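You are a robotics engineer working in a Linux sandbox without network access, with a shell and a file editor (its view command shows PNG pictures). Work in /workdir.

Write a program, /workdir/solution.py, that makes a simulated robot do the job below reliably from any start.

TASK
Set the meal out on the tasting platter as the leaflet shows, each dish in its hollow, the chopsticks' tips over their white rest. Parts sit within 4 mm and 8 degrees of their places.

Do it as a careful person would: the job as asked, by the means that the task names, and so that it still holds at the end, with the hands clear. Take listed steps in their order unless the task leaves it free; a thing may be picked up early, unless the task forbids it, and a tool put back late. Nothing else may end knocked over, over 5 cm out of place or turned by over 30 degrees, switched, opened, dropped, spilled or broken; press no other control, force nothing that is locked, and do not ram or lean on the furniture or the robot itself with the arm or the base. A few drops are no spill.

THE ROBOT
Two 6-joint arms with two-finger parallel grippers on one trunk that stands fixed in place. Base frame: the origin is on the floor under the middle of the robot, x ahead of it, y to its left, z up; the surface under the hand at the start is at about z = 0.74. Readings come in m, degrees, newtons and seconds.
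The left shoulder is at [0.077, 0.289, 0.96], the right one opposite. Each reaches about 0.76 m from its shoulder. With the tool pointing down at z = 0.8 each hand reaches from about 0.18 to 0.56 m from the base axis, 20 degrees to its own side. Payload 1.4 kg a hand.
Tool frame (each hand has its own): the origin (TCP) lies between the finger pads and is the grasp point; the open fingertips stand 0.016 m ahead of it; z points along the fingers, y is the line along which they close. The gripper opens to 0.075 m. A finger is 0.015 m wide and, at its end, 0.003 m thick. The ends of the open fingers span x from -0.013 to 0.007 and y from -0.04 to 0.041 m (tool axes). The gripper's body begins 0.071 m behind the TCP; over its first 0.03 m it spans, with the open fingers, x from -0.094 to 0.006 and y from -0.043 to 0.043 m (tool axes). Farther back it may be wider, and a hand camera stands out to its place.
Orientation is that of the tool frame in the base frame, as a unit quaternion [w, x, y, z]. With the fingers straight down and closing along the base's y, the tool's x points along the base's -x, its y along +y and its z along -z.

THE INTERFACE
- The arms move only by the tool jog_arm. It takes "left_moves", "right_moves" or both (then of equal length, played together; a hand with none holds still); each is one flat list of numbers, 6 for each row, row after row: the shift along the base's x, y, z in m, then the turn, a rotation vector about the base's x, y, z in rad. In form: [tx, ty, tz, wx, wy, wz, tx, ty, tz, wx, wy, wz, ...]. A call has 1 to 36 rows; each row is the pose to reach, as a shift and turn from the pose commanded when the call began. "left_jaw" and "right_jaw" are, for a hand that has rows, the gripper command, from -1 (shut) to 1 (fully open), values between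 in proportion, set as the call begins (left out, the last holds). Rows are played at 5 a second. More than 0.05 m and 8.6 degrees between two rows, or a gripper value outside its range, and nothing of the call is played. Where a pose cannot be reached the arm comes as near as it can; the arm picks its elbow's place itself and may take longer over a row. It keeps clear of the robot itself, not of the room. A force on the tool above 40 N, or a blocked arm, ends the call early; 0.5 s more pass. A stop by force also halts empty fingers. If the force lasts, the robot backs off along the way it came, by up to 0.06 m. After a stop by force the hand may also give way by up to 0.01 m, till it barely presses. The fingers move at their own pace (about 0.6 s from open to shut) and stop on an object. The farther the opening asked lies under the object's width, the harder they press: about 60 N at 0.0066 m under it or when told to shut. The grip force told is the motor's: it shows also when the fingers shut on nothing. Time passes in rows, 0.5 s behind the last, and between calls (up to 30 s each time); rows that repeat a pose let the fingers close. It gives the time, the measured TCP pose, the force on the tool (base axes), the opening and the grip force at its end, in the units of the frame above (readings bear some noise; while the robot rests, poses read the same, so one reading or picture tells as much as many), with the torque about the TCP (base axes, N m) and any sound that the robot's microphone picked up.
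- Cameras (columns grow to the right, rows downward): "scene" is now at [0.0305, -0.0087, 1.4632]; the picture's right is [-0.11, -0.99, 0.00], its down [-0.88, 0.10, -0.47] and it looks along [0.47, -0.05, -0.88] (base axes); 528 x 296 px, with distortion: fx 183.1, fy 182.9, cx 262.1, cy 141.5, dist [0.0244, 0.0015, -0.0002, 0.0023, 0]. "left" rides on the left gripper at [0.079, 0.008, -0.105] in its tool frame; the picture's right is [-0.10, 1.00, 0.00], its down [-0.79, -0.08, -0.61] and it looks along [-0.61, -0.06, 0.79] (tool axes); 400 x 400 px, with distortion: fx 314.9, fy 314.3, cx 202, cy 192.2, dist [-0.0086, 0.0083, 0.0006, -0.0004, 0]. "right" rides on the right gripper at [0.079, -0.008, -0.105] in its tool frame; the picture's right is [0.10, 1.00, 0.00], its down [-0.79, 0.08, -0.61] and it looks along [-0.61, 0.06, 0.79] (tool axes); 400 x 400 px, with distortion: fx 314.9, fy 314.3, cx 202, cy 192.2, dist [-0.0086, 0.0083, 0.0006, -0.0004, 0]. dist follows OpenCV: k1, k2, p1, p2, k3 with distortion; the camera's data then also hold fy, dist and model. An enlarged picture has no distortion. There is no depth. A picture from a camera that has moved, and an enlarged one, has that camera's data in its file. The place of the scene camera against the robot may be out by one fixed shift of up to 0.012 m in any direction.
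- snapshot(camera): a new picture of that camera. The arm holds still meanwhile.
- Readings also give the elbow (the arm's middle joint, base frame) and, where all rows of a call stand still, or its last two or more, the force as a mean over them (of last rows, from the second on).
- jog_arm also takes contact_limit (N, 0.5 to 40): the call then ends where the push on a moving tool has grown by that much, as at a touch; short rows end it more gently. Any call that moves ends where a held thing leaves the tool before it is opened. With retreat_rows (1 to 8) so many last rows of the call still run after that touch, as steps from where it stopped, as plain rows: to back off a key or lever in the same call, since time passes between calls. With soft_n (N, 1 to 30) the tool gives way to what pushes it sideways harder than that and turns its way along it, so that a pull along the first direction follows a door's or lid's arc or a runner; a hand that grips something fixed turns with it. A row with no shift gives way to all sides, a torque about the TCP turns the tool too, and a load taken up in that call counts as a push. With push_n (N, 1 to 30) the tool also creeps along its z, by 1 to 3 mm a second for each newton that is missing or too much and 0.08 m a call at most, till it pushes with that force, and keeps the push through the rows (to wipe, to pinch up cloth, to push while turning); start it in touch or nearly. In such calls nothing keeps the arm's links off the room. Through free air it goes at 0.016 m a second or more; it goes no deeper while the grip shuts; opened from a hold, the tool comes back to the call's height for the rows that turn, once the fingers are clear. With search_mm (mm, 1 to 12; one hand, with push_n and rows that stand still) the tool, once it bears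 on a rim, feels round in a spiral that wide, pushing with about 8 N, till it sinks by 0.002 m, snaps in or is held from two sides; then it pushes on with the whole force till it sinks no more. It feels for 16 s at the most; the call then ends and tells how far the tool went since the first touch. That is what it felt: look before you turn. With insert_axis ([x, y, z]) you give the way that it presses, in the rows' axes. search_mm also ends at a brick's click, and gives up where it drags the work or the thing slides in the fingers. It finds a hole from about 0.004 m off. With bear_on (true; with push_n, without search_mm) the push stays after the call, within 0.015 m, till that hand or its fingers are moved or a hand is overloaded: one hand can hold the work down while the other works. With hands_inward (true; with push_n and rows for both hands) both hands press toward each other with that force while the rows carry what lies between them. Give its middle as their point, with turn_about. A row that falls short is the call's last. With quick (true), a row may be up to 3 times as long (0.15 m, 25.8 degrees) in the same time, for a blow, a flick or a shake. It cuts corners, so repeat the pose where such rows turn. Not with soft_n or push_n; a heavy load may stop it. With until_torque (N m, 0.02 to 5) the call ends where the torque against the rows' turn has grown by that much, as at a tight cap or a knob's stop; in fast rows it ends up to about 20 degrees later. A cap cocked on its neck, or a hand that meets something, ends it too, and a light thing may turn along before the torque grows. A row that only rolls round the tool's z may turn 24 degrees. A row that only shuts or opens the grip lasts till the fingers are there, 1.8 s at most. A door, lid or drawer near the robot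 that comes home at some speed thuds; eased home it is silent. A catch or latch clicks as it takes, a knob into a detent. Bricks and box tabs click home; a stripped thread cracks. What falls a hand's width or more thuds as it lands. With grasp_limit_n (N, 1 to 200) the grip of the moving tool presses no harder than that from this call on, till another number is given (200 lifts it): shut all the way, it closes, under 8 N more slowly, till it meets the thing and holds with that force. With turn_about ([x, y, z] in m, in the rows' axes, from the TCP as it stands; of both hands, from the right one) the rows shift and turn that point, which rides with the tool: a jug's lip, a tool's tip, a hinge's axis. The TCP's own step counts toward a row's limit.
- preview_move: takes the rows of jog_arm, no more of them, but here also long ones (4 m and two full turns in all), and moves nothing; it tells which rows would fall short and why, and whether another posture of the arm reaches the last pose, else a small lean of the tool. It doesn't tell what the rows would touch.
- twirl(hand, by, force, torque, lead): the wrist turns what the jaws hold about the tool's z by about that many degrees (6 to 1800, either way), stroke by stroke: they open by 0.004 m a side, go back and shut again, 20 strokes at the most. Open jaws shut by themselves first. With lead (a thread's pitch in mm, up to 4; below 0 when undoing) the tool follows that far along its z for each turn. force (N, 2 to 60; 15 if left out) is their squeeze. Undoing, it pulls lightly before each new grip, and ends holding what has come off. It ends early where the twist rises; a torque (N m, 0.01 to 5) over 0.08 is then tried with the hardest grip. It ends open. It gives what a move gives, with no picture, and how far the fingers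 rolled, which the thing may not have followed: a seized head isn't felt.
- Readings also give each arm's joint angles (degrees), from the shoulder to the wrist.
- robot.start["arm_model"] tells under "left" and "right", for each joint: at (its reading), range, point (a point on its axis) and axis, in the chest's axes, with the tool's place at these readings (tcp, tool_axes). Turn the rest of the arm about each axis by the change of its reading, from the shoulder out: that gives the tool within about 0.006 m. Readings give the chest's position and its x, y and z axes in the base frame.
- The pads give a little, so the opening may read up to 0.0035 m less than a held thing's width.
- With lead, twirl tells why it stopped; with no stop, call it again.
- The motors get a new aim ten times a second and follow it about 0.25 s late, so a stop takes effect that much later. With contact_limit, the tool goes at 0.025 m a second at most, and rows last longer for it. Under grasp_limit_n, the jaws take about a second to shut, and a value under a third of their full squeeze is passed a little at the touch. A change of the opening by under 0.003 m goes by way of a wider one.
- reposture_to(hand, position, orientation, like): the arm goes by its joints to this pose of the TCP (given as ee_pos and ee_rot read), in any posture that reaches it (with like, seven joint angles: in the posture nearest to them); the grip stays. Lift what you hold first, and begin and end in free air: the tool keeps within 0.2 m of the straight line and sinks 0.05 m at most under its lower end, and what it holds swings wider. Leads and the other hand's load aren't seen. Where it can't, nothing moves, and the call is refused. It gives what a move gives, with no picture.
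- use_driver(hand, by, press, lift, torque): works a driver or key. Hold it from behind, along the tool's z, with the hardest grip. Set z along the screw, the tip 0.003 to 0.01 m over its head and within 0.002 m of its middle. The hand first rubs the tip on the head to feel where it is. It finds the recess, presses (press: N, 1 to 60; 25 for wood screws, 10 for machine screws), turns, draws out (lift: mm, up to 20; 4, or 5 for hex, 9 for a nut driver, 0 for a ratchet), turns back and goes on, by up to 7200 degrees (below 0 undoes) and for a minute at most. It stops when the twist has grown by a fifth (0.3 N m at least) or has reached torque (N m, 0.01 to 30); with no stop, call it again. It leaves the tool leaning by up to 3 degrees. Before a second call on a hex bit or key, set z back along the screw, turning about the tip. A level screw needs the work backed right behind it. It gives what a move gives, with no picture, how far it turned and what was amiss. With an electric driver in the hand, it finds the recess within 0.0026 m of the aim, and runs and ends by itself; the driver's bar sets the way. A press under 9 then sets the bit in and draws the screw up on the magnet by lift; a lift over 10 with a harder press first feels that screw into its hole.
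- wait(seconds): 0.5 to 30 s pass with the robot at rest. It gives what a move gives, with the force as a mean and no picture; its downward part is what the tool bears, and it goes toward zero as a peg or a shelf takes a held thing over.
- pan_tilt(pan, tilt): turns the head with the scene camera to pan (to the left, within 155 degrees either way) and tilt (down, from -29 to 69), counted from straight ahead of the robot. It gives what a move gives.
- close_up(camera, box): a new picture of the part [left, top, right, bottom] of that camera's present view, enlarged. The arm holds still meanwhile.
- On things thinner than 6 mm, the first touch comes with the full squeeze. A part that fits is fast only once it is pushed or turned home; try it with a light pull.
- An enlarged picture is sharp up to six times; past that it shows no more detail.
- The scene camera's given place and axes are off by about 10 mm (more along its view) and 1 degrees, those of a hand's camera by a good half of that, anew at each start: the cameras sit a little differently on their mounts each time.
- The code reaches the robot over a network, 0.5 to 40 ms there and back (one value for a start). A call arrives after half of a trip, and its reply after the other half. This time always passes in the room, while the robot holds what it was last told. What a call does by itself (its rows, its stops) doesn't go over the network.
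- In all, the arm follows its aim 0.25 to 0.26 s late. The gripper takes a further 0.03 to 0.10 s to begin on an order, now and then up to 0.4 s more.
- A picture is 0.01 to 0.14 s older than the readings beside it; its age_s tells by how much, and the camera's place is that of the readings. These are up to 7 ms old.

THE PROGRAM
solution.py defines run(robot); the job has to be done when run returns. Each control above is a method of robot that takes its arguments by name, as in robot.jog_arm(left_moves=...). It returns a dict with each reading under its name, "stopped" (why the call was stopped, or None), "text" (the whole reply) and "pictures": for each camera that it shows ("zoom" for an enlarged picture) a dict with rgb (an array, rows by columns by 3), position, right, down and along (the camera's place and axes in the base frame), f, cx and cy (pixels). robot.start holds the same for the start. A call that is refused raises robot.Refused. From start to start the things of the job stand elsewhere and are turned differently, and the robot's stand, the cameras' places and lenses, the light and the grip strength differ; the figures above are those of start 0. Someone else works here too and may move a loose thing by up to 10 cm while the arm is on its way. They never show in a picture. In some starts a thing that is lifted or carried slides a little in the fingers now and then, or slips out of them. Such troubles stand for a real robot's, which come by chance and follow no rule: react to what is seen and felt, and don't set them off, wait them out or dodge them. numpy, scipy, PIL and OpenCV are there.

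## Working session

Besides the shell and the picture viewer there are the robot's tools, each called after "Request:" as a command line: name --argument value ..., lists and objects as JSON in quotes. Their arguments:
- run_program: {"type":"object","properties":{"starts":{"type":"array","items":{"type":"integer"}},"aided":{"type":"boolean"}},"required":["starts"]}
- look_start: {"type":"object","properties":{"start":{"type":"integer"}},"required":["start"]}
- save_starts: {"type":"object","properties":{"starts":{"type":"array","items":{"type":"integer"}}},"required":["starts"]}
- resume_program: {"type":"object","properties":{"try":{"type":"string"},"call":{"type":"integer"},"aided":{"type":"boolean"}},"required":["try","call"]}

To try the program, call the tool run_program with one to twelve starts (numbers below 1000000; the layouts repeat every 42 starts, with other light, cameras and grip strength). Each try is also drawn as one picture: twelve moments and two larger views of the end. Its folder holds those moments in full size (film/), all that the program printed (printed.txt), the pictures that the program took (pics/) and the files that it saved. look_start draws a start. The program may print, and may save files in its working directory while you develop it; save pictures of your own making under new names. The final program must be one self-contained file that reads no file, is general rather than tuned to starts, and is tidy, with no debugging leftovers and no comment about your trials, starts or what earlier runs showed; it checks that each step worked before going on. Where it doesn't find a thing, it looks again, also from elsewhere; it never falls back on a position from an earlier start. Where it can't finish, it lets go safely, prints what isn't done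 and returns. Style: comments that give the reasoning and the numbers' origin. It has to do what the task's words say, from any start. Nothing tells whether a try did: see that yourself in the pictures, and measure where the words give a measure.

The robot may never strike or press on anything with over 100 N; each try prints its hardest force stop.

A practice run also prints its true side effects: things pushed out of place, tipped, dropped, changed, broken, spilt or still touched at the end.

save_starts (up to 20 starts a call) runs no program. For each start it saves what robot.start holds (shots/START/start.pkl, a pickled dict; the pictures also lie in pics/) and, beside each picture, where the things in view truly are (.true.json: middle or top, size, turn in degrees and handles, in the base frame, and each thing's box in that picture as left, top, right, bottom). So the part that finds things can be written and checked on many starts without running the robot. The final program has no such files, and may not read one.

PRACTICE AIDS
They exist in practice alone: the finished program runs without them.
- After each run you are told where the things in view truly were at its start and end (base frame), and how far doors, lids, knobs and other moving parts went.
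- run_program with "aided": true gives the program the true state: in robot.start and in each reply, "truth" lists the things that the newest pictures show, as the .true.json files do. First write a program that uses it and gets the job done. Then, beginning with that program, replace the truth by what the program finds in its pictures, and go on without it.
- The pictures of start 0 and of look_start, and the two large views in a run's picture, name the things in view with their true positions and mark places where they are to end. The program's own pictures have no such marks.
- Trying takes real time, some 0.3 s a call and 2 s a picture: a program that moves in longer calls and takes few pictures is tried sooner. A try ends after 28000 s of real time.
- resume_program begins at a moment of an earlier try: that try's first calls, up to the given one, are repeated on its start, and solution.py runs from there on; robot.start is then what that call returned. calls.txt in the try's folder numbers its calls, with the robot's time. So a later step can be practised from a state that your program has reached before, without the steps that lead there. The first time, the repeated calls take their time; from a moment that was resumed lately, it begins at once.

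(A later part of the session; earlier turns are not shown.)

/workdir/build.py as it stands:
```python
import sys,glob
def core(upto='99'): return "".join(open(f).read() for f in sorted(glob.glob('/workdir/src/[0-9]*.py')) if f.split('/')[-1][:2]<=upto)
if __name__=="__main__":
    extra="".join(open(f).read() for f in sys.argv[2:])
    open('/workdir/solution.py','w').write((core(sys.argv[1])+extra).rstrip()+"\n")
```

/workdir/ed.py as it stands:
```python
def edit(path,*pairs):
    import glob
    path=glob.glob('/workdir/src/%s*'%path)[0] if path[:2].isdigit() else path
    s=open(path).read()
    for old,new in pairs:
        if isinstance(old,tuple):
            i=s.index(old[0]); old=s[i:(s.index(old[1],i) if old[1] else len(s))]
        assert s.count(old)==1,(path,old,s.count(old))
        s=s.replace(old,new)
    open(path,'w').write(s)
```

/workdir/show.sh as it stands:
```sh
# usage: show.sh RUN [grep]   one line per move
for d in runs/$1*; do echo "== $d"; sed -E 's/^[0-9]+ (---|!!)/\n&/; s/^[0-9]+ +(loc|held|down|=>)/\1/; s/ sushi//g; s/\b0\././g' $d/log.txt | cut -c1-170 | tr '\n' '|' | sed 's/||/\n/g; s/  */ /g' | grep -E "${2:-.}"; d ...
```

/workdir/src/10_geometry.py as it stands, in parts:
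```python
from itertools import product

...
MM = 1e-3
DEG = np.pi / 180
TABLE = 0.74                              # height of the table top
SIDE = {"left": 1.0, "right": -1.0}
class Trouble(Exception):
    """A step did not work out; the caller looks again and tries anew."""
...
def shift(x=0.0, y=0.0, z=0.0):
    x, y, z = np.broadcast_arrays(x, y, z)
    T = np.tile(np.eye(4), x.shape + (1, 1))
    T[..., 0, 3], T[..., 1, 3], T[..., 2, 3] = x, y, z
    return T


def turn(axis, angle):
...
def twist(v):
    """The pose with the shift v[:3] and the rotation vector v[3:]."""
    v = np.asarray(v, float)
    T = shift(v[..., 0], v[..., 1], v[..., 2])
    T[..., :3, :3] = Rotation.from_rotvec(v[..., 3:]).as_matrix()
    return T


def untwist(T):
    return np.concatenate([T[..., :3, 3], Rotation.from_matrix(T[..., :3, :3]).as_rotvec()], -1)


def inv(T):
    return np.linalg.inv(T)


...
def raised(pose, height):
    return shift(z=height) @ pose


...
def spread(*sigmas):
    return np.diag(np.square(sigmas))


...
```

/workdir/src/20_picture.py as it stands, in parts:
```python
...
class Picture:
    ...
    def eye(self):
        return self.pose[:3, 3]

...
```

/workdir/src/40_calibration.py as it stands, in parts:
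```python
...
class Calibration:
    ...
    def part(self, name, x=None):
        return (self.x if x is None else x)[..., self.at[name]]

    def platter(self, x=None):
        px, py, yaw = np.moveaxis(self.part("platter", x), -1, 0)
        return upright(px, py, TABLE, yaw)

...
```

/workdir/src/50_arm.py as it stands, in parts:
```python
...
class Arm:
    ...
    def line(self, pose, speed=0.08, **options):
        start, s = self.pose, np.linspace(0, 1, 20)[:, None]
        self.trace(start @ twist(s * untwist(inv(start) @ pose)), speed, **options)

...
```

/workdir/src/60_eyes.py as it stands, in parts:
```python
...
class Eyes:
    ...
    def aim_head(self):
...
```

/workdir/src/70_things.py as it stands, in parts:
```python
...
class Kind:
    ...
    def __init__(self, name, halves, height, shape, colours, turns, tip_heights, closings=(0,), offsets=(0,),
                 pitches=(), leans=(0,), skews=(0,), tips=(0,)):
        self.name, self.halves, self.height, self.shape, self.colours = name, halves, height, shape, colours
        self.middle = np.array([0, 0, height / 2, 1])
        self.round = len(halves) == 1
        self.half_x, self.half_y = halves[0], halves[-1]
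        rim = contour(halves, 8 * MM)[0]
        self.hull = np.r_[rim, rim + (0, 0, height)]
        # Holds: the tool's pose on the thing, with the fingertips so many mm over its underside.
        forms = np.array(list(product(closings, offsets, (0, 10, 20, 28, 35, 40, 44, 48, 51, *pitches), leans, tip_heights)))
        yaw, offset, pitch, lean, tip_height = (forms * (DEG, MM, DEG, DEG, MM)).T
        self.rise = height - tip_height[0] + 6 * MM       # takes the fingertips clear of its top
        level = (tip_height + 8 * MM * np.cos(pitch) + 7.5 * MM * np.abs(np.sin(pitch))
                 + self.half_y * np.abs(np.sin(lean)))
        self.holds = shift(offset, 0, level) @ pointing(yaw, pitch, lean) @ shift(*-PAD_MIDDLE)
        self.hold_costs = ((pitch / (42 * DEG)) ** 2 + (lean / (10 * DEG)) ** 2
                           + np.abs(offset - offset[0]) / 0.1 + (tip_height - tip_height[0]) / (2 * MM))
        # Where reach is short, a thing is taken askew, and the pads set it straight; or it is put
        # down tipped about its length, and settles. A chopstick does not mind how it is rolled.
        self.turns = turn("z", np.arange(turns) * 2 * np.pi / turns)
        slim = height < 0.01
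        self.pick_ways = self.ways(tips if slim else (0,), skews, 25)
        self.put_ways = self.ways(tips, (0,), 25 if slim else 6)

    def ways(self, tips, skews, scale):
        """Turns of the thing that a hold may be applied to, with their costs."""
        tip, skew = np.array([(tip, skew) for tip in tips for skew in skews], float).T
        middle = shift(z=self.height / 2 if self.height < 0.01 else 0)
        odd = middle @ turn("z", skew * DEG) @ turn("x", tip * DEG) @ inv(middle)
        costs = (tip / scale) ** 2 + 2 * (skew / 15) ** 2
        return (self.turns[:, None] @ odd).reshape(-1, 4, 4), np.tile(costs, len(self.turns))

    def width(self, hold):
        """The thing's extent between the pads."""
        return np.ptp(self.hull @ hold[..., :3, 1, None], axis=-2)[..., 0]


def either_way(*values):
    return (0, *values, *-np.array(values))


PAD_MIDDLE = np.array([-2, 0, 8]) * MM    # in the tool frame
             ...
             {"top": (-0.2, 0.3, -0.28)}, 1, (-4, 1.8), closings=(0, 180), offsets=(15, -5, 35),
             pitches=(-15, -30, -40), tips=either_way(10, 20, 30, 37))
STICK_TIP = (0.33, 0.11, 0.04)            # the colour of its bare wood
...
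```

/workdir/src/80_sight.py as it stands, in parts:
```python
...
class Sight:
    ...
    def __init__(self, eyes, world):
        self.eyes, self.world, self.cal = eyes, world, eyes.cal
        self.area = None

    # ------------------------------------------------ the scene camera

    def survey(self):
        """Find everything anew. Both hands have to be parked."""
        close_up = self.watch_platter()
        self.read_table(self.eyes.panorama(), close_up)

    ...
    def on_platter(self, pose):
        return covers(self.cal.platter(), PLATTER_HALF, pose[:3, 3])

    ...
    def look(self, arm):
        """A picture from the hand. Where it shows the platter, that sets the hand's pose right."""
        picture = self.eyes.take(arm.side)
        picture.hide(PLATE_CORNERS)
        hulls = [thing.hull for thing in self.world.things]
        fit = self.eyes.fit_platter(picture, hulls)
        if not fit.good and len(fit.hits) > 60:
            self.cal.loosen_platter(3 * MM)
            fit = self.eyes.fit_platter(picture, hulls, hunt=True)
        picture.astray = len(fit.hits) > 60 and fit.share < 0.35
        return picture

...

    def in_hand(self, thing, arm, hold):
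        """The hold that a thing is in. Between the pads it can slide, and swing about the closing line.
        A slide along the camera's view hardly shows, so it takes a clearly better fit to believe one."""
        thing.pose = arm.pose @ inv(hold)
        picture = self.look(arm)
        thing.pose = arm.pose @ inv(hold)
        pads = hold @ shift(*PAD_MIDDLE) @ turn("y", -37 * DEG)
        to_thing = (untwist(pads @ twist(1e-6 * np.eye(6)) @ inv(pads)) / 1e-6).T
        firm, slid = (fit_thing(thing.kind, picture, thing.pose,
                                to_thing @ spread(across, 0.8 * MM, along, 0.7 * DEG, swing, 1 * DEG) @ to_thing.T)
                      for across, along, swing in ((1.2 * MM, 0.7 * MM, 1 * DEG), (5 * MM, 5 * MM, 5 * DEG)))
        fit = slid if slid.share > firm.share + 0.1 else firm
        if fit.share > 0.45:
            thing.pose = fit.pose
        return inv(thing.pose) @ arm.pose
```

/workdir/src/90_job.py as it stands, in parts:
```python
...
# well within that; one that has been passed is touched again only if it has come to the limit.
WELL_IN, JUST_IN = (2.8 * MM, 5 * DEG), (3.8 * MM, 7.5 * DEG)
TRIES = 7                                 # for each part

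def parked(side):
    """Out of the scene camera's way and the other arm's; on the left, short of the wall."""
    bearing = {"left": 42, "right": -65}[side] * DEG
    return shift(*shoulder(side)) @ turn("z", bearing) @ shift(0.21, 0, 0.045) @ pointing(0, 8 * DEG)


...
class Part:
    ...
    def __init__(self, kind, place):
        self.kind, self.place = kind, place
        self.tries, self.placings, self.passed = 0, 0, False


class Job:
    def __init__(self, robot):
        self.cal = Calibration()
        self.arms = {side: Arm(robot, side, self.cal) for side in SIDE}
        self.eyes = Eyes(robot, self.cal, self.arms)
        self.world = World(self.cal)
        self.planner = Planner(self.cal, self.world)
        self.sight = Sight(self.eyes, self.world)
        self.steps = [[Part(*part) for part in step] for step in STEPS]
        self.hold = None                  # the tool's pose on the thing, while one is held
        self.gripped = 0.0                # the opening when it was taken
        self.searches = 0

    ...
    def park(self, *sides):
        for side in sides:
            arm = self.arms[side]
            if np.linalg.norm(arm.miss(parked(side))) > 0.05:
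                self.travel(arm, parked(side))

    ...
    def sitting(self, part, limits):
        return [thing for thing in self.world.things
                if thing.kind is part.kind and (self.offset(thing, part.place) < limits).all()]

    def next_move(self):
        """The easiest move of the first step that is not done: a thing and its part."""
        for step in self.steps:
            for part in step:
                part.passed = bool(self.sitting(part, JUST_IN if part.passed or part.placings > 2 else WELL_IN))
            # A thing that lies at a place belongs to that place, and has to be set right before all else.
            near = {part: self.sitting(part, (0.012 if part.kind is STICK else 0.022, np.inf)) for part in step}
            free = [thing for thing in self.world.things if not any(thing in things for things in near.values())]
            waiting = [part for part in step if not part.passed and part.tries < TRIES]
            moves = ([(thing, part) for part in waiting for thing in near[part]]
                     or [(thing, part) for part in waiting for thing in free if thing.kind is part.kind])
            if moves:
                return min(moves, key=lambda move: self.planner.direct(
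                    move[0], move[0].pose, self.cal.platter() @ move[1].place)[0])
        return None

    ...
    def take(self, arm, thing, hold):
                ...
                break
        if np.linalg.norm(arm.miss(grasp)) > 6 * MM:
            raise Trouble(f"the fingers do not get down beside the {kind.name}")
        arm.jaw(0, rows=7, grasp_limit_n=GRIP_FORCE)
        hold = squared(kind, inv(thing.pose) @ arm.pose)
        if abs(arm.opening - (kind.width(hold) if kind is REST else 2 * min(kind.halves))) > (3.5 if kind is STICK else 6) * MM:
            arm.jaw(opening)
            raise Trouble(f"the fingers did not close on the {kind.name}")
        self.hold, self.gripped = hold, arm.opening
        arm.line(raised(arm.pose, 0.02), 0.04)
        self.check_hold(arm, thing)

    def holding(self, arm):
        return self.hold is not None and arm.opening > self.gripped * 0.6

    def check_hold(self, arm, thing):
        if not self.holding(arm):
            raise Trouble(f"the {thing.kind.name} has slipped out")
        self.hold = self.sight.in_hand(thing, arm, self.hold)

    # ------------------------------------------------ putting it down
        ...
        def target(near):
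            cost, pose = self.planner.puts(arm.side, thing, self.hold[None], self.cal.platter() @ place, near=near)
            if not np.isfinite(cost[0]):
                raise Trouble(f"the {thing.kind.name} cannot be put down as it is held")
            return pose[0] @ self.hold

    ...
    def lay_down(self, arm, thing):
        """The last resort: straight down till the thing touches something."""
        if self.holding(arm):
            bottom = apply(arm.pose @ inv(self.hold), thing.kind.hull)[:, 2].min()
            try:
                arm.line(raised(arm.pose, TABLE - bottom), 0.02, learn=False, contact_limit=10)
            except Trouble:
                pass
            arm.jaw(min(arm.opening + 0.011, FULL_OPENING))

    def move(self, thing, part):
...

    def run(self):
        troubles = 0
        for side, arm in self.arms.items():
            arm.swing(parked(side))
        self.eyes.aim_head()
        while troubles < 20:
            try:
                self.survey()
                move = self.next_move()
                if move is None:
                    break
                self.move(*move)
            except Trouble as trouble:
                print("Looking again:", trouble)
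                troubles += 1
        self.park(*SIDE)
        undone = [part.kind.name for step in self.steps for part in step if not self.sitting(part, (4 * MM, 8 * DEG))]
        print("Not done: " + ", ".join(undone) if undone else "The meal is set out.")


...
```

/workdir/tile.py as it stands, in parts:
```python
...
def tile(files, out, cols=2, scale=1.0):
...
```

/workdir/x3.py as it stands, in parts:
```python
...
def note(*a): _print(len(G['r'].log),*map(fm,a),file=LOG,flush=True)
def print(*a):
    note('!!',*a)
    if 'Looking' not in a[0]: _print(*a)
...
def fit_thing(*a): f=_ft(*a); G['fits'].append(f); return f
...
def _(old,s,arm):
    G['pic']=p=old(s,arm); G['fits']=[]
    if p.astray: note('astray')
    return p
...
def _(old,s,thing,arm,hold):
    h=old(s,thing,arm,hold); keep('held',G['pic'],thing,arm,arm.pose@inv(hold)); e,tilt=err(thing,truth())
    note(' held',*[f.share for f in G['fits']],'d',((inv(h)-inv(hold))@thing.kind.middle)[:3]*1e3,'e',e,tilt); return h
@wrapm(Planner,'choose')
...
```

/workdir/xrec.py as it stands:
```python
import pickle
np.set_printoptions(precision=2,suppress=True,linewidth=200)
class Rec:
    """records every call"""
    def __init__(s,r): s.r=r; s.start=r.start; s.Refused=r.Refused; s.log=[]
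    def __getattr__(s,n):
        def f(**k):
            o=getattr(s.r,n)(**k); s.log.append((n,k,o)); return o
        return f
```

```bash
cd /workdir; cat > t.py <<'EOF'
from ed import edit
edit('70',
(("        # Where reach is short, a thing is taken askew","    def width(self"),
'''        # Where reach is short, a thing is taken askew, and the pads set it straight; or it is put
        # down tipped about its length, and settles. A chopstick has four like sides: it is taken
        # tipped about its middle, and put down on one edge, from which it falls flat into its groove.
        self.turns = turn("z", np.arange(turns) * 2 * np.pi / turns)
        slim = height < 0.01
        self.pick_ways = self.ways(tips if slim else (0,), skews, 25, (0, 0, height / 2))
        self.put_ways = self.ways(tips, (0,), 14 if slim else 6, (0, -self.half_y * slim, 0))

    def ways(self, tips, skews, scale, pivot):
        """Turns of the thing that a hold may be applied to, with their costs."""
        tip, skew = np.array([(tip, skew) for tip in tips for skew in skews], float).T
        pivot = shift(pivot[0], pivot[1] * np.sign(tip), pivot[2])
        odd = pivot @ turn("z", skew * DEG) @ turn("x", tip * DEG) @ inv(pivot)
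        costs = (tip / scale) ** 2 + 2 * (skew / 15) ** 2
        return (self.turns[:, None] @ odd).reshape(-1, 4, 4), np.tile(costs, len(self.turns))

'''),
("tips=either_way(10, 20, 30, 37))","tips=either_way(5, 10, 15, 20, 28, 36))"))
edit('80',
("        self.area = None\n","        self.area = None\n        self.astray = False               # a hand's camera looked at the platter's place and missed it\n"),
("        picture.astray = len","        self.astray = len"),
(("    def in_hand(self",None),
'''    def in_hand(self, thing, arm, hold):
        """The hold that a thing is in, and whether it has slid from the given one. Between the pads it can
        slide, and swing about the closing line. A slide along the camera's view hardly shows, so it takes
        a clearly better fit to believe one."""
        thing.pose = arm.pose @ inv(hold)
        picture = self.look(arm)
        thing.pose = arm.pose @ inv(hold)
        pads = hold @ shift(*PAD_MIDDLE) @ turn("y", -37 * DEG)
        to_thing = (untwist(pads @ twist(1e-6 * np.eye(6)) @ inv(pads)) / 1e-6).T
        firm, slid = (fit_thing(thing.kind, picture, thing.pose,
                                to_thing @ spread(across, 0.8 * MM, along, 0.7 * DEG, swing, 1 * DEG) @ to_thing.T)
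                      for across, along, swing in ((1.2 * MM, 0.7 * MM, 1 * DEG), (5 * MM, 5 * MM, 5 * DEG)))
        fit = slid if slid.share > firm.share + 0.1 else firm
        if fit.share > 0.45:
            thing.pose = fit.pose
        return inv(thing.pose) @ arm.pose, fit is slid

'''))
edit('90',
("WELL_IN, JUST_IN = (2.8 * MM, 5 * DEG), (3.8 * MM, 7.5 * DEG)","WELL_IN, FAIRLY_IN, JUST_IN = (2.5 * MM, 5 * DEG), (3.2 * MM, 6.5 * DEG), (3.8 * MM, 7.5 * DEG)"),
("""                part.passed = bool(self.sitting(part, JUST_IN if part.passed or part.placings > 2 else WELL_IN))
""","""                part.passed = bool(self.sitting(part, part.limits()))
"""),
("""        self.tries, self.placings, self.passed = 0, 0, False
""","""        self.tries, self.placings, self.passed = 0, 0, False

    def limits(self):
        return JUST_IN if self.passed or self.placings > 3 else FAIRLY_IN if self.placings > 1 else WELL_IN
"""),
("        self.gripped = 0.0 ","        self.first_hold = None            # the same when it was taken, or had last slid\n        self.gripped = 0.0 "),
("        self.hold, self.gripped = hold, arm.opening\n","        self.hold, self.first_hold, self.gripped = hold, hold, arm.opening\n"),
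("""        self.hold = self.sight.in_hand(thing, arm, self.hold)
""","""        self.hold, slid = self.sight.in_hand(thing, arm, self.first_hold)
        if slid:
            self.first_hold = self.hold
"""),
("""            self.check_hold(arm, thing)
            goal = target(arm.pose)
""","""            self.check_hold(arm, thing)
            if self.sight.astray and self.sight.on_platter(self.cal.platter() @ place):
                raise Trouble("the platter is not where it was")
            goal = target(arm.pose)
"""),
(("    def run(self):","        undone ="),
'''    def work(self):
        """Look, move one thing, and look again, till nothing is left to move."""
        if self.eyes.head is None:
            for side, arm in self.arms.items():
                arm.swing(parked(side))
            self.eyes.aim_head()
        while True:
            self.survey()
            move = self.next_move()
            if move is None:
                return
            self.move(*move)

    def run(self):
        for _ in range(TROUBLES):
            try:
                self.work()
                break
            except Trouble as trouble:
                print("Looking again:", trouble)
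        with suppress(Trouble):
            self.park(*SIDE)
'''),
("""            try:
                arm.line(raised(arm.pose, TABLE - bottom), 0.02, learn=False, contact_limit=10)
            except Trouble:
                pass
""","""            with suppress(Trouble):
                arm.line(raised(arm.pose, TABLE - bottom), 0.02, learn=False, contact_limit=10)
"""),
("TRIES = 7                                 # for each part","TRIES, TROUBLES = 8, 25                   # the most tries for each part, and mishaps in all"))
edit('10',("from itertools import product","from contextlib import suppress\nfrom itertools import product"))
edit('x3.py',("    if p.astray: note('astray')","    if s.astray: note('astray')"),
("    h=old(s,thing,arm,hold); keep","    h,sl=old(s,thing,arm,hold); keep"),("'e',e,tilt); return h","'e',e,tilt,'SLID'*sl); return h,sl"))
EOF
python3 t.py; cat src/10_geometry.py; cat fake.py | head -70
```

```text
from contextlib import suppress
from itertools import product

import cv2
import numpy as np
from scipy.spatial.transform import Rotation

MM = 1e-3
DEG = np.pi / 180
TABLE = 0.74                              # height of the table top
SIDE = {"left": 1.0, "right": -1.0}


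class Trouble(Exception):
    """A step did not work out; the caller looks again and tries anew."""


# ---------------------------------------------------------------- poses
# A pose is a 4 x 4 matrix. Leading axes of an array hold many poses at once.

def shift(x=0.0, y=0.0, z=0.0):
    x, y, z = np.broadcast_arrays(x, y, z)
    T = np.tile(np.eye(4), x.shape + (1, 1))
    T[..., 0, 3], T[..., 1, 3], T[..., 2, 3] = x, y, z
    return T


def turn(axis, angle):
    i, j = {"x": (1, 2), "y": (2, 0), "z": (0, 1)}[axis]
    T = np.tile(np.eye(4), np.shape(angle) + (1, 1))
    T[..., i, i] = T[..., j, j] = np.cos(angle)
    T[..., j, i] = np.sin(angle)
    T[..., i, j] = -np.sin(angle)
    return T


def twist(v):
    """The pose with the shift v[:3] and the rotation vector v[3:]."""
    v = np.asarray(v, float)
    T = shift(v[..., 0], v[..., 1], v[..., 2])
    T[..., :3, :3] = Rotation.from_rotvec(v[..., 3:]).as_matrix()
    return T


def untwist(T):
    return np.concatenate([T[..., :3, 3], Rotation.from_matrix(T[..., :3, :3]).as_rotvec()], -1)


def inv(T):
    return np.linalg.inv(T)


def apply(T, points):
    return points @ np.swapaxes(T[..., :3, :3], -1, -2) + T[..., None, :3, 3]


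def unit(v):
    return v / (np.linalg.norm(v, axis=-1, keepdims=True) + 1e-12)


def wrap(angle, period=2 * np.pi):
    return (angle + period / 2) % period - period / 2


def yaw_of(T):
    return np.arctan2(T[..., 1, 0], T[..., 0, 0])


def tilt_of(T):
    return np.arccos(np.clip(T[..., 2, 2], -1, 1))


def upright(x, y, z, yaw=0.0):
    return shift(x, y, z) @ turn("z", yaw)


def raised(pose, height):
    return shift(z=height) @ pose


def pointing(yaw, pitch=0.0, lean=0.0):
    """Tool axes: fingers down, camera looking along yaw. Pitch tips the fingers ahead about the
    closing line, lean tips the closing line itself."""
    return turn("z", yaw) @ turn("x", lean) @ turn("y", np.pi - pitch)


def spread(*sigmas):
    return np.diag(np.square(sigmas))


# ---------------------------------------------------------------- the arms' geometry
# Link lengths as robot.start["arm_model"] gives them. The six angles are: swing about the
# vertical, shoulder, elbow, wrist pitch, wrist yaw and roll.

UPPER_ARM, FOREARM, WRIST, HAND, TCP_OFFSET = 0.264, 0.2523, 0.074, 0.1665, 0.044
ELBOW_CRANK = 13.76 * DEG                 # the elbow's reading with the arm straight


def shoulder(side):
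    return np.array([0.06, 0.3 * SIDE[side], 0.96])


def forward(side, q):
    q = np.moveaxis(q, -1, 0)
    return (shift(*shoulder(side)) @ turn("z", q[0]) @ shift(x=0.02)
            @ turn("y", q[1]) @ shift(z=UPPER_ARM)
            @ turn("y", q[2] - ELBOW_CRANK) @ shift(z=FOREARM)
            @ turn("y", q[3] + ELBOW_CRANK) @ shift(z=WRIST)
            @ turn("x", q[4]) @ turn("z", q[5]) @ shift(TCP_OFFSET, 0, HAND))


def inverse(side, T):
    """Joint angles for a tool pose; out of reach, the elbow comes out straight."""
    w = T[..., :3, 3] - HAND * T[..., :3, 2] - TCP_OFFSET * T[..., :3, 0] - shoulder(side)
    swing = np.arctan2(w[..., 1], w[..., 0])
    M = turn("z", -swing) @ T
    slope = np.arctan2(M[..., 0, 2], M[..., 2, 2]) % (2 * np.pi)
    M = turn("y", -slope) @ M
    wag = np.arctan2(-M[..., 1, 2], M[..., 2, 2])
    roll = yaw_of(turn("x", -wag) @ M)
    out = np.hypot(w[..., 0], w[..., 1]) - 0.02 - WRIST * np.sin(slope)
    up = w[..., 2] - WRIST * np.cos(slope)
    bend = np.arccos(np.clip((out ** 2 + up ** 2 - UPPER_ARM ** 2 - FOREARM ** 2)
                             / (2 * UPPER_ARM * FOREARM), -1, 1))
    lift = np.arctan2(out, up) - np.arctan2(FOREARM * np.sin(bend), UPPER_ARM + FOREARM * np.cos(bend))
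    elbow = bend + ELBOW_CRANK
    return np.stack([swing, lift, elbow, slope - lift - elbow, wag, roll], -1)


# The joints' ranges, less about a degree and a half for the command's lead. The elbow keeps 12
# degrees from straight, where friction alone would read as a large force on the tool.
JOINT_LOW = np.array([-120, -60, 26, -86, -86, -116]) * DEG
JOINT_HIGH = np.array([120, 116, 165, 86, 86, 116]) * DEG


def joint_margin(q):
    return np.minimum(q - JOINT_LOW, JOINT_HIGH - q).min(-1)


def camera_mount(side):
    """The hand camera's axes (right, down, along) and place in the tool frame, as the task says."""
    s = SIDE[side]
    T = shift(0.079, 0.008 * s, -0.105)
    axes = [[-0.0975 * s, 0.9952, 0.0], [-0.7877, -0.0766 * s, -0.6113], [-0.6083, -0.0602 * s, 0.7914]]
    T[:3, :3] = Rotation.from_matrix(np.transpose(axes)).as_matrix()
    return T


def arc(side, start, end, inward=0.0, n=30):
    """Tool poses on a way round the shoulder. Distance, bearing, height, yaw, lean and pitch all
    change evenly, so the way stays in reach and what the hand holds stays level."""
    ends = []
    for T in (start, end):
        x, y, z = T[:3, 3] - shoulder(side)
        bearing = np.arctan2(y, x)
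        yaw, lean, pitch = Rotation.from_matrix((T @ turn("y", np.pi))[:3, :3]).as_euler("ZXY")
        ends.append((bearing, np.hypot(x, y), z, wrap(yaw - bearing), -pitch, lean))
    bearing, distance, z, yaw, pitch, lean = np.linspace(*ends, n).T
    distance -= inward * np.sin(np.linspace(0, np.pi, n))
    return shift(*shoulder(side)) @ turn("z", bearing) @ shift(distance, 0, z) @ pointing(yaw, pitch, lean)


def bearing_of(side, point):
    return np.arctan2(*(point[..., :2] - shoulder(side)[:2]).T[::-1])


def viewing(side, point, distance, axes):
    """The tool pose with these axes from which the hand camera looks at a point."""
    return shift(*point) @ axes @ shift(*-(camera_mount(side) @ (0, 0, distance, 1))[:3])


import build,json,glob,time,sys,pickle
exec(build.core('99'))
np.set_printoptions(precision=3,suppress=True,linewidth=220)
NAMES={'nori':SUSHI['nori'],'cucumber':SUSHI['cucumber'],'sesame':SUSHI['sesame'],'lasagne':LASAGNE,'peanut':POT,'mint':ROLL,'small':COOKIE,'red':STICK}
def truth(st):
    T={}
    for f in glob.glob(f'shots/{st}/pics/*.true.json'):
        tr=json.load(open(f)); tr=tr if isinstance(tr,list) else tr.get('things',tr)
        for t in tr: T[t['name'],tuple(t['centre'])]=t
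    return list(T.values())
def desc(side,T):
    y,l,p=Rotation.from_matrix((T@turn('y',np.pi))[:3,:3]).as_euler('ZXY'); return f"({wrap(y-bearing_of(side,T[:3,3]))/DEG:.0f},p{-p/DEG:.0f},l{l/DEG:.0f})"
class R:
    class Refused(Exception): pass
    def __init__(s,st): s.start=pickle.load(open(f'shots/{st}/start.pkl','rb'))
def simulate(st,jitter=0,mod=None):
    job=Job(R(st)); T=truth(st); w=job.world; cal=job.cal; out=[]; rng=np.random.default_rng(st+jitter)
    pl=[t for t in T if 'platter' in t['name']][0]; cal.put_platter(upright(*pl['centre'][:2],0,pl['yaw']*DEG),1e-3)
    for t in T:
        k=REST if t['name']=='chopstick rest' else NAMES.get(t['name'].split()[0]) if 'tray' not in t['name'] else None
        if k: w.things.append(Thing(k,upright(*t['centre'][:2],t['centre'][2]-k.height/2,t['yaw']*DEG)))
    s=[t for t in w.things if t.kind is STICK]; H=s[0].pose.copy(); H[:3,3]=(s[0].pose[:3,3]+s[-1].pose[:3,3])/2; H=H@shift(0.015)
    L=shift(pl['centre'][0]+.175,pl['centre'][1])
    w.fixtures=[block(H@shift(x),0.011,0.028,TABLE+0.022) for x in(-.055,.055)]+[block(H,.065,.026,TABLE+.004),block(L@shift(.1),.1,.21,TABLE+.08),block(L@shift(.115),.085,.21,TABLE+.3),block(shift(.5,pl['centre'][1]+.8),1,.1,2)]
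    P=PLAN[::8,::8].reshape(-1,3); d=P-cal.platter()[:3,3]
    w.free_spots=P[(np.abs(d[:,1])<0.45)&(d[:,0]>-0.25)&(d[:,0]<-0.17)&(P[:,0]>0.22)]
    if len(w.things)<13: out.append(f'only {len(w.things)}')
    if mod: mod(job,rng)
    job.eyes.aim_head=lambda:None; job.calibrate=lambda s:None; job.sight.survey=lambda:None; job.searches=9
    job.sight.locate=lambda *a:None; job.sight.in_hand=lambda t,a,h:h
    for side,arm in job.arms.items():
        def follow(path,arm=arm,**k):
            r=body_room(arm.side,path).min()
            if r<-0.008: out.append(f'[body {r*1e3:.0f}]')
            arm.q=path[-1]
        def jaw(o,arm=arm,**k):
            if o==0:
                t=job.cur; h=squared(t.kind,inv(t.pose)@arm.pose); o=t.kind.width(h) if t.kind is REST else 2*min(t.kind.halves)
            arm.opening=o
        arm.follow=follow; arm.jaw=jaw
    take,put,choose=job.take,job.put,job.planner.choose
    def choose2(t,g):
        r=choose(t,g); job.cost=r[0]; job.cur=t; job.from_=t.pose; return r
    def put2(arm,t,place):
        a=desc(arm.side,arm.pose); put(arm,t,place); t.pose=cal.platter()@place; relay=not any(place is p for _,p in PLACES)
        if job.cost>4 or relay: out.append(f'{t.kind.name[:6]}@{job.from_[:2,3].round(2)} {job.cost:.1f}{arm.side[0]}{a}{desc(arm.side,arm.pose)}'+'RELAY'*relay)
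    job.put=put2; job.planner.choose=choose2
    global print
    import builtins; last=[]
    def print(*a):
        m=' '.join(map(str,a)).replace('Looking again:','!')
        if m not in last and 'set out' not in m: out.append(m+str(getattr(job,'from_',np.eye(4))[:2,3].round(2))); last.append(m)
    t0=time.time(); job.run(); print=builtins.print
    print(st,'%.0fs'%(time.time()-t0),'; '.join(out),flush=True)
if __name__=='__main__':
    for st in eval(sys.argv[1]): simulate(st)
```

```bash
cd /workdir; sed -i 's/job.sight.in_hand=lambda t,a,h:h/job.sight.in_hand=lambda t,a,h:(h,False)/' fake.py; bash show.sh 018 'chopst|==' | cut -c1-600; cat lib.py; cat ev_hand.py
```

```text
== runs/018_start0
389 --- chopstick [29.9 -2.4] .20 right tilt 0|loc 1.00 [-.2 .2 -.1]|loc 1.00 [-.2 -.2 -.2]|held 1.00 1.00 d [-.0 .1 -.0] e [-1.0 -.6 -.8] 0|held 1.00 1.00 d [.1 .0 .1] e [-.5 -.1 -1.1] 1|down [-.4 -.6 -.7] F 1.70 tilt 0|416 survey summer [-3.1 -.3 -.0] 0 sauce [-3.3 -.7 1.5] 0|=> seen [-2.0 .8 -.0] 0d true [-.6 -.8 .0] tilt 0
416 --- chopstick [32.3 -2.1] .15 right tilt 0|loc 1.00 [-.5 .3 -.1]|loc 1.00 [-.4 -.1 -.3]|held .94 .97 d [.1 -.0 .1] e [-.4 -.0 -.7] 0|held 1.00 1.00 d [.1 .1 .1] e [-.2 -.1 -.6] 1|down [-.8 -.4 .1] F 2.10 tilt 0|443 survey summer [-3.1 -.3 -.0] 0 sauce [-3.3 -.7 1.5] 0 chopst [-2.2 1.7 -.1] 0|=> seen [-2.8 .9 -.1] 0d true [-.6 -.8 .0] tilt 0
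443 --- chopstick [42.9 -10.9] .31 right tilt 0|loc 1.00 [-.5 .2 -.1]|loc .99 [-.6 -.2 -.3]|held 1.00 1.00 d [.1 .1 .1] e [-.2 -.5 -.2] 1|held 1.00 1.00 d [.0 -.0 .1] e [-.2 -.8 -1.0] 0|down [-.5 .8 -1.0] F 2.60 tilt 0|468 survey summer [-3.1 -.3 -.0] 0 nori s [-.8 -2.0 .5] 0 sauce [-3.3 -.7 1.5] 0|=> seen [-2.2 2.8 -.0] 0d true [-.6 2.1 .0] tilt 0
468 --- chopstick [43.0 -10.7] .25 right tilt 0|loc 1.00 [.0 -.2 -.1]|loc 1.00 [.3 -.7 -.5]|held 1.00 1.00 d [.1 .1 .1] e [-.6 -.4 -.4] 1|held 1.00 1.00 d [.1 .0 .1] e [-.2 .6 -1.0] 1|down [-.2 .2 -.6] F 3.10 tilt 0|493 survey summer [-3.1 -.3 -.0] 0 nori s [-.8 -2.0 .5] 0 sauce [-3.3 -.7 1.5] 0 chopst [-1.7 1.6 -.1] 0|=> seen [-2.3 1.7 -.1] 0d true [-.6 .2 .0] tilt 0
== runs/018_start1
433 --- chopstick [27.1 6.3] .14 left tilt 0|loc 1.00 [-.8 .2 -.5]|loc .96 [-1.0 -.9 -.4]|held .85 .85 d [.4 -.3 .1] e [-.9 -1.0 -1.1] 0|held 1.00 1.00 d [.1 .0 .0] e [.1 -.1 -1.7] 2|held 1.00 1.00 d [.0 .0 -.0] e [-.4 -.1 -1.6] 1|down [-.2 .0 -.8] F 1.80 tilt 0|463 survey cookie [-1.6 1.5 -.0] 0 summer [-2.7 .2 -.0] 0 sauce [-2.9 -.0 1.5] 0|=> seen [-1.8 1.6 -.1] 0d true [-.8 -.0 .0] tilt 0
463 --- chopstick [29.5 6.4] .09 left tilt 0|loc 1.00 [-.7 .9 -.5]|loc .98 [-.8 -.1 -.6]|held 1.00 1.00 d [.1 -.2 -.0] e [-.7 -.3 -1.9] 0|held 1.00 1.00 d [-.0 -.0 -.0] e [-.2 -.1 -1.8] 2|down [.4 -.0 -1.2] F 2.00 tilt 0|490 survey summer [-2.6 .2 -.0] 0 sauce [-2.8 -.0 1.5] 0|=> seen [-.8 1.3 -.0] 0d true [.3 .0 .0] tilt 0
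== runs/018_start8
370 --- chopstick [22.7 12.6] .89 left tilt 10|loc .92 [-1.0 1.3 -.0]|loc .79 [-1.7 1.1 .2]|held .80 .86 d [-.0 -.1 -.1] e [-2.3 .8 -1.9] 11|held 1.00 1.00 d [-.0 -.1 -.1] e [.5 .4 -1.6] 1|down [.7 -.8 .2] F 1.60 tilt 0|397 survey nori s [-1.6 -3.4 .5] 0 cucumb [-1.2 -1.9 .5] 0 sauce [-3.2 -1.3 1.5] 0|=> seen [-.6 -.7 -.0] 0d true [.0 -1.6 .0] tilt 0
397 --- chopstick [20.3 12.2] 3.84 left tilt 31|loc 1.00 [-1.6 1.4 .1]|loc .94 [-1.7 1.3 .7]|held .83 1.00 d [-.6 .0 -5.0] e [-.5 1.6 2.7] 28|held 1.00 1.00 d [-.1 -.1 -.1] e [-.6 3.1 2.6] 4|down [-.5 -.3 .2] F 2.80 tilt 14|426 survey nori s [-2.3 -1.3 .5] 0 cucumb [-1.2 -2.0 .5] 0 cucumb [-2.2 -.6 .5] 0 sauce [-3.3 -1.3 1.5] 0|=> seen [-1.4 -2.3 -.0] 1d true [.2 -2.9 .0] tilt 0
== runs/018_start9
424 --- chopstick [29.6 -4.1] 1.69 right tilt 15|loc 1.00 [-.3 -.8 -.2]|loc 1.00 [-.2 -1.0 -.5]|held 1.00 1.00 d [.0 .0 .1] e [.3 -1.8 -1.4] 0|held 1.00 1.00 d [-.0 .2 -.0] e [.1 -.4 -1.5] 9|down [.8 -.8 -1.1] F 2.60 tilt 18|452 survey nori s [-1.5 -1.7 .5] 0 cucumb [-1.4 -2.7 .5] 0 chopst [-1.5 -1.9 -.0] 0|=> seen [-1.0 -1.2 -.0] 0d true [.5 .6 .0] tilt 0
452 --- chopstick [32.0 -3.9] 2.62 right tilt 15|loc 1.00 [.6 -.6 -.1]|loc 1.00 [.6 -.9 -.3]|held 1.00 1.00 d [.1 .0 .1] e [.2 -1.1 -1.5] 1|held 1.00 1.00 d [-.1 -.1 -.1] e [-.9 -1.2 -.6] 20|down [1.4 -.2 -.3] F 2.20 tilt 25|481 survey nori s [-1.5 -1.7 .5] 0 chopst [-2.3 -1.8 -.0] 0 chopst [-1.3 -1.7 -1.0] 19|=> seen [.2 -.2 -.0] 1d true [1.5 1.5 1.0] tilt 19
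import sys,pickle,glob,numpy as np,cv2
from build import core
exec(core('89'))
from tile import tile
from dbg import *
np.set_printoptions(precision=2,suppress=True,linewidth=200)
def load(run): return pickle.load(open(glob.glob(f'/workdir/runs/{run}*/data.pkl')[0],'rb'))
def pic_of(d):
    p=Picture(d['data'],d['pose'],d['gains']); p.name=d['name']
    if d.get('tool') is not None:
        class A: opening=d['opening']
        for b in Arm.fingers(A): p.hide(apply(d['tool'],b))
    return p
KINDS={k.name:k for k in [*SUSHI.values(),LASAGNE,POT,COOKIE,ROLL,REST,STICK]}
NAMES={'nori':SUSHI['nori'],'cucumber':SUSHI['cucumber'],'sesame':SUSHI['sesame'],'lasagne':LASAGNE,'peanut':POT,'mint':ROLL,'small':COOKIE,'red':STICK}
def kind_of(t): return REST if t['name']=='chopstick rest' else NAMES.get(t['name'].split()[0]) if 'tray' not in t['name'] else None
def true_pose(d):
    k=KINDS[d['kind']]; g=d['guess']; c=[t for t in d['truth'] if kind_of(t) is k]
    if not c: return None
    mid=(g@[0,0,k.height/2,1])[:3]; t=min(c,key=lambda t:np.linalg.norm(t['centre']-mid))
    yaw=yaw_of(g)+(0 if k.round else wrap(t['yaw']*DEG-yaw_of(g),2*np.pi/len(k.turns)))
    return upright(*t['centre'][:2],t['centre'][2]-k.height/2+(0.0005 if round(k.height*1e3)%2 else 0),yaw)
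def crop(p,pose,k,size=400,margin=1.25,lines=(),gain=1.5):
    px=p.project(apply(pose,k.hull)); c=(px.min(0)+px.max(0))/2; r=np.ptp(px,axis=0).max()/2*margin
    s=size/(2*r); M=np.array([[s,0,size/2-s*c[0]],[0,s,size/2-s*c[1]]])
    im=cv2.warpAffine(p.raw,M,(size,size),flags=cv2.INTER_CUBIC); im=np.uint8(np.clip(im*gain,0,255))
    for pts,col in lines:
        for q in (pts if pts.shape[-1]==2 else p.project(pts))@M[:,:2].T+M[:,2]:
            if np.abs(q).max()<5000: cv2.circle(im,tuple(int(v) for v in np.round(q)),1,col,-1)
    return im
from lib import *
import time,collections
rng=np.random.default_rng(0)
class Fake(Sight):
    def __init__(s,d):
        s.cal=Calibration(); s.cal.put_platter(d['platter'],1e-3); s.world=World(s.cal); s.d=d
        s.world.things=[Thing(kind_of(t),upright(*t['centre'][:2],t['centre'][2]-kind_of(t).height/2,t['yaw']*DEG)) for t in d['truth'] if kind_of(t)]
    def look(s,arm): p=pic_of(s.d); p.astray=False; p.hide(MOUNTING_PLATE); s.p=p; return p
_ft=fit_thing; LAST=[]
import lib
def ft(*a): f=_ft(*a); LAST.append(f); return f
lib.fit_thing=ft
R=collections.defaultdict(list); BAD=[]; cnt=collections.Counter()
tag=sys.argv[1]; names=[k for k in KINDS if len(sys.argv)<3 or any(a in k for a in sys.argv[2:])]
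for f in sorted(glob.glob('runs/013*/data.pkl')):
    for n,d in enumerate(pickle.load(open(f,'rb'))):
        if d['tag']!=tag or d['kind'] not in names: continue
        T=true_pose(d); k=KINDS[d['kind']]
        if T is None or 'start15' in f: continue
        cnt[f,d['kind']]+=1
        if cnt[f,d['kind']]>10: continue
        far=np.linalg.norm((T-d['guess'])[:3,3])>0.025
        s=Fake(d); me=min([t for t in s.world.things if t.kind is k],key=lambda t:np.linalg.norm(t.pose[:3,3]-T[:3,3]))
        class A: pose=d['tool']
        LAST.clear()
        try:
            if tag=='locate':
                me.pose=d['guess'] if far else shift(*rng.normal(size=2)*3*MM)@d['guess']@turn('z',rng.normal()*DEG*(1 if k is STICK else 2)); s.locate(me,A,6*MM)
            else: s.in_hand(me,A,inv(d['guess'])@d['tool'])
            ok=True
        except Trouble: ok=False
        fit=max(LAST,key=lambda f:f.share); mid=(T@k.middle)[:3]; e=(me.middle-mid)*1e3
        ray=unit((mid-s.p.eye)*(1,1,0)); on=covers(d['platter'],PLATTER_HALF,mid)
        ey=0 if k.round else wrap(yaw_of(me.pose)-yaw_of(T),2*np.pi/len(k.turns))/DEG
        if far: print('far',f[5:16],n,k.name,ok,'%.2f'%fit.share,fit.hits.sum()); continue
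        R[k.name,bool(on)].append((fit.share,fit.hits.sum(),e@ray,np.cross(ray,e)[2],e[2],ey,tilt_of(me.pose)/DEG))
        if not ok or np.linalg.norm(e)>(3.2 if on else 6): BAD.append((f[5:16],n,k.name,ok,'%.2f'%fit.share,e.round(1),on,crop(s.p,T,k,260,1.5,[(fit.edges[0].pixels[fit.hits],(0,255,255)),(fit.edges[0].pixels[~fit.hits],(255,0,255))])))
for key in sorted(R):
    a=np.array(R[key]); print('%-15s'%key[0],'on ' if key[1] else 'off',len(a),'share',np.percentile(a[:,0],[0,10,50]),'hits>=',a[:,1].min(),'mean',a[:,2:].mean(0).round(1),'sd',a[:,2:].std(0).round(1))
for b in BAD[:20]: print(*b[:-1])
if BAD: tile([b[-1] for b in BAD[:20]],f'my/{tag}.png',5)
```

```bash
cd /workdir; export OMP_NUM_THREADS=1; (timeout 500 python3 fake.py '[9,8]' & timeout 500 python3 fake.py '[15,16]'; wait) 2>&1 | cut -c1-400; python3 build.py 90 xrec.py x3.py
```

```text
9 23s only 12; summer@[ 0.68 -0.33] 13.6r(-28,p28,l11)(59,p28,l7); cucumb@[0.66 0.26] 3.3l(-1,p28,l0)(-9,p28,l-0)RELAY; Not done: cookie[ 0.3  -0.04]
15 26s nori s@[0.53 0.25] 2.6l(7,p10,l-0)(-6,p10,l-0)RELAY
8 20s chopst@[0.2  0.12] 4.9r(33,p20,l28)(56,p20,l0)
16 21s only 12; chopst@[0.2  0.04] 4.4r(29,p10,l28)(47,p10,l0); Not done: sauce pot[0.2  0.04]
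```

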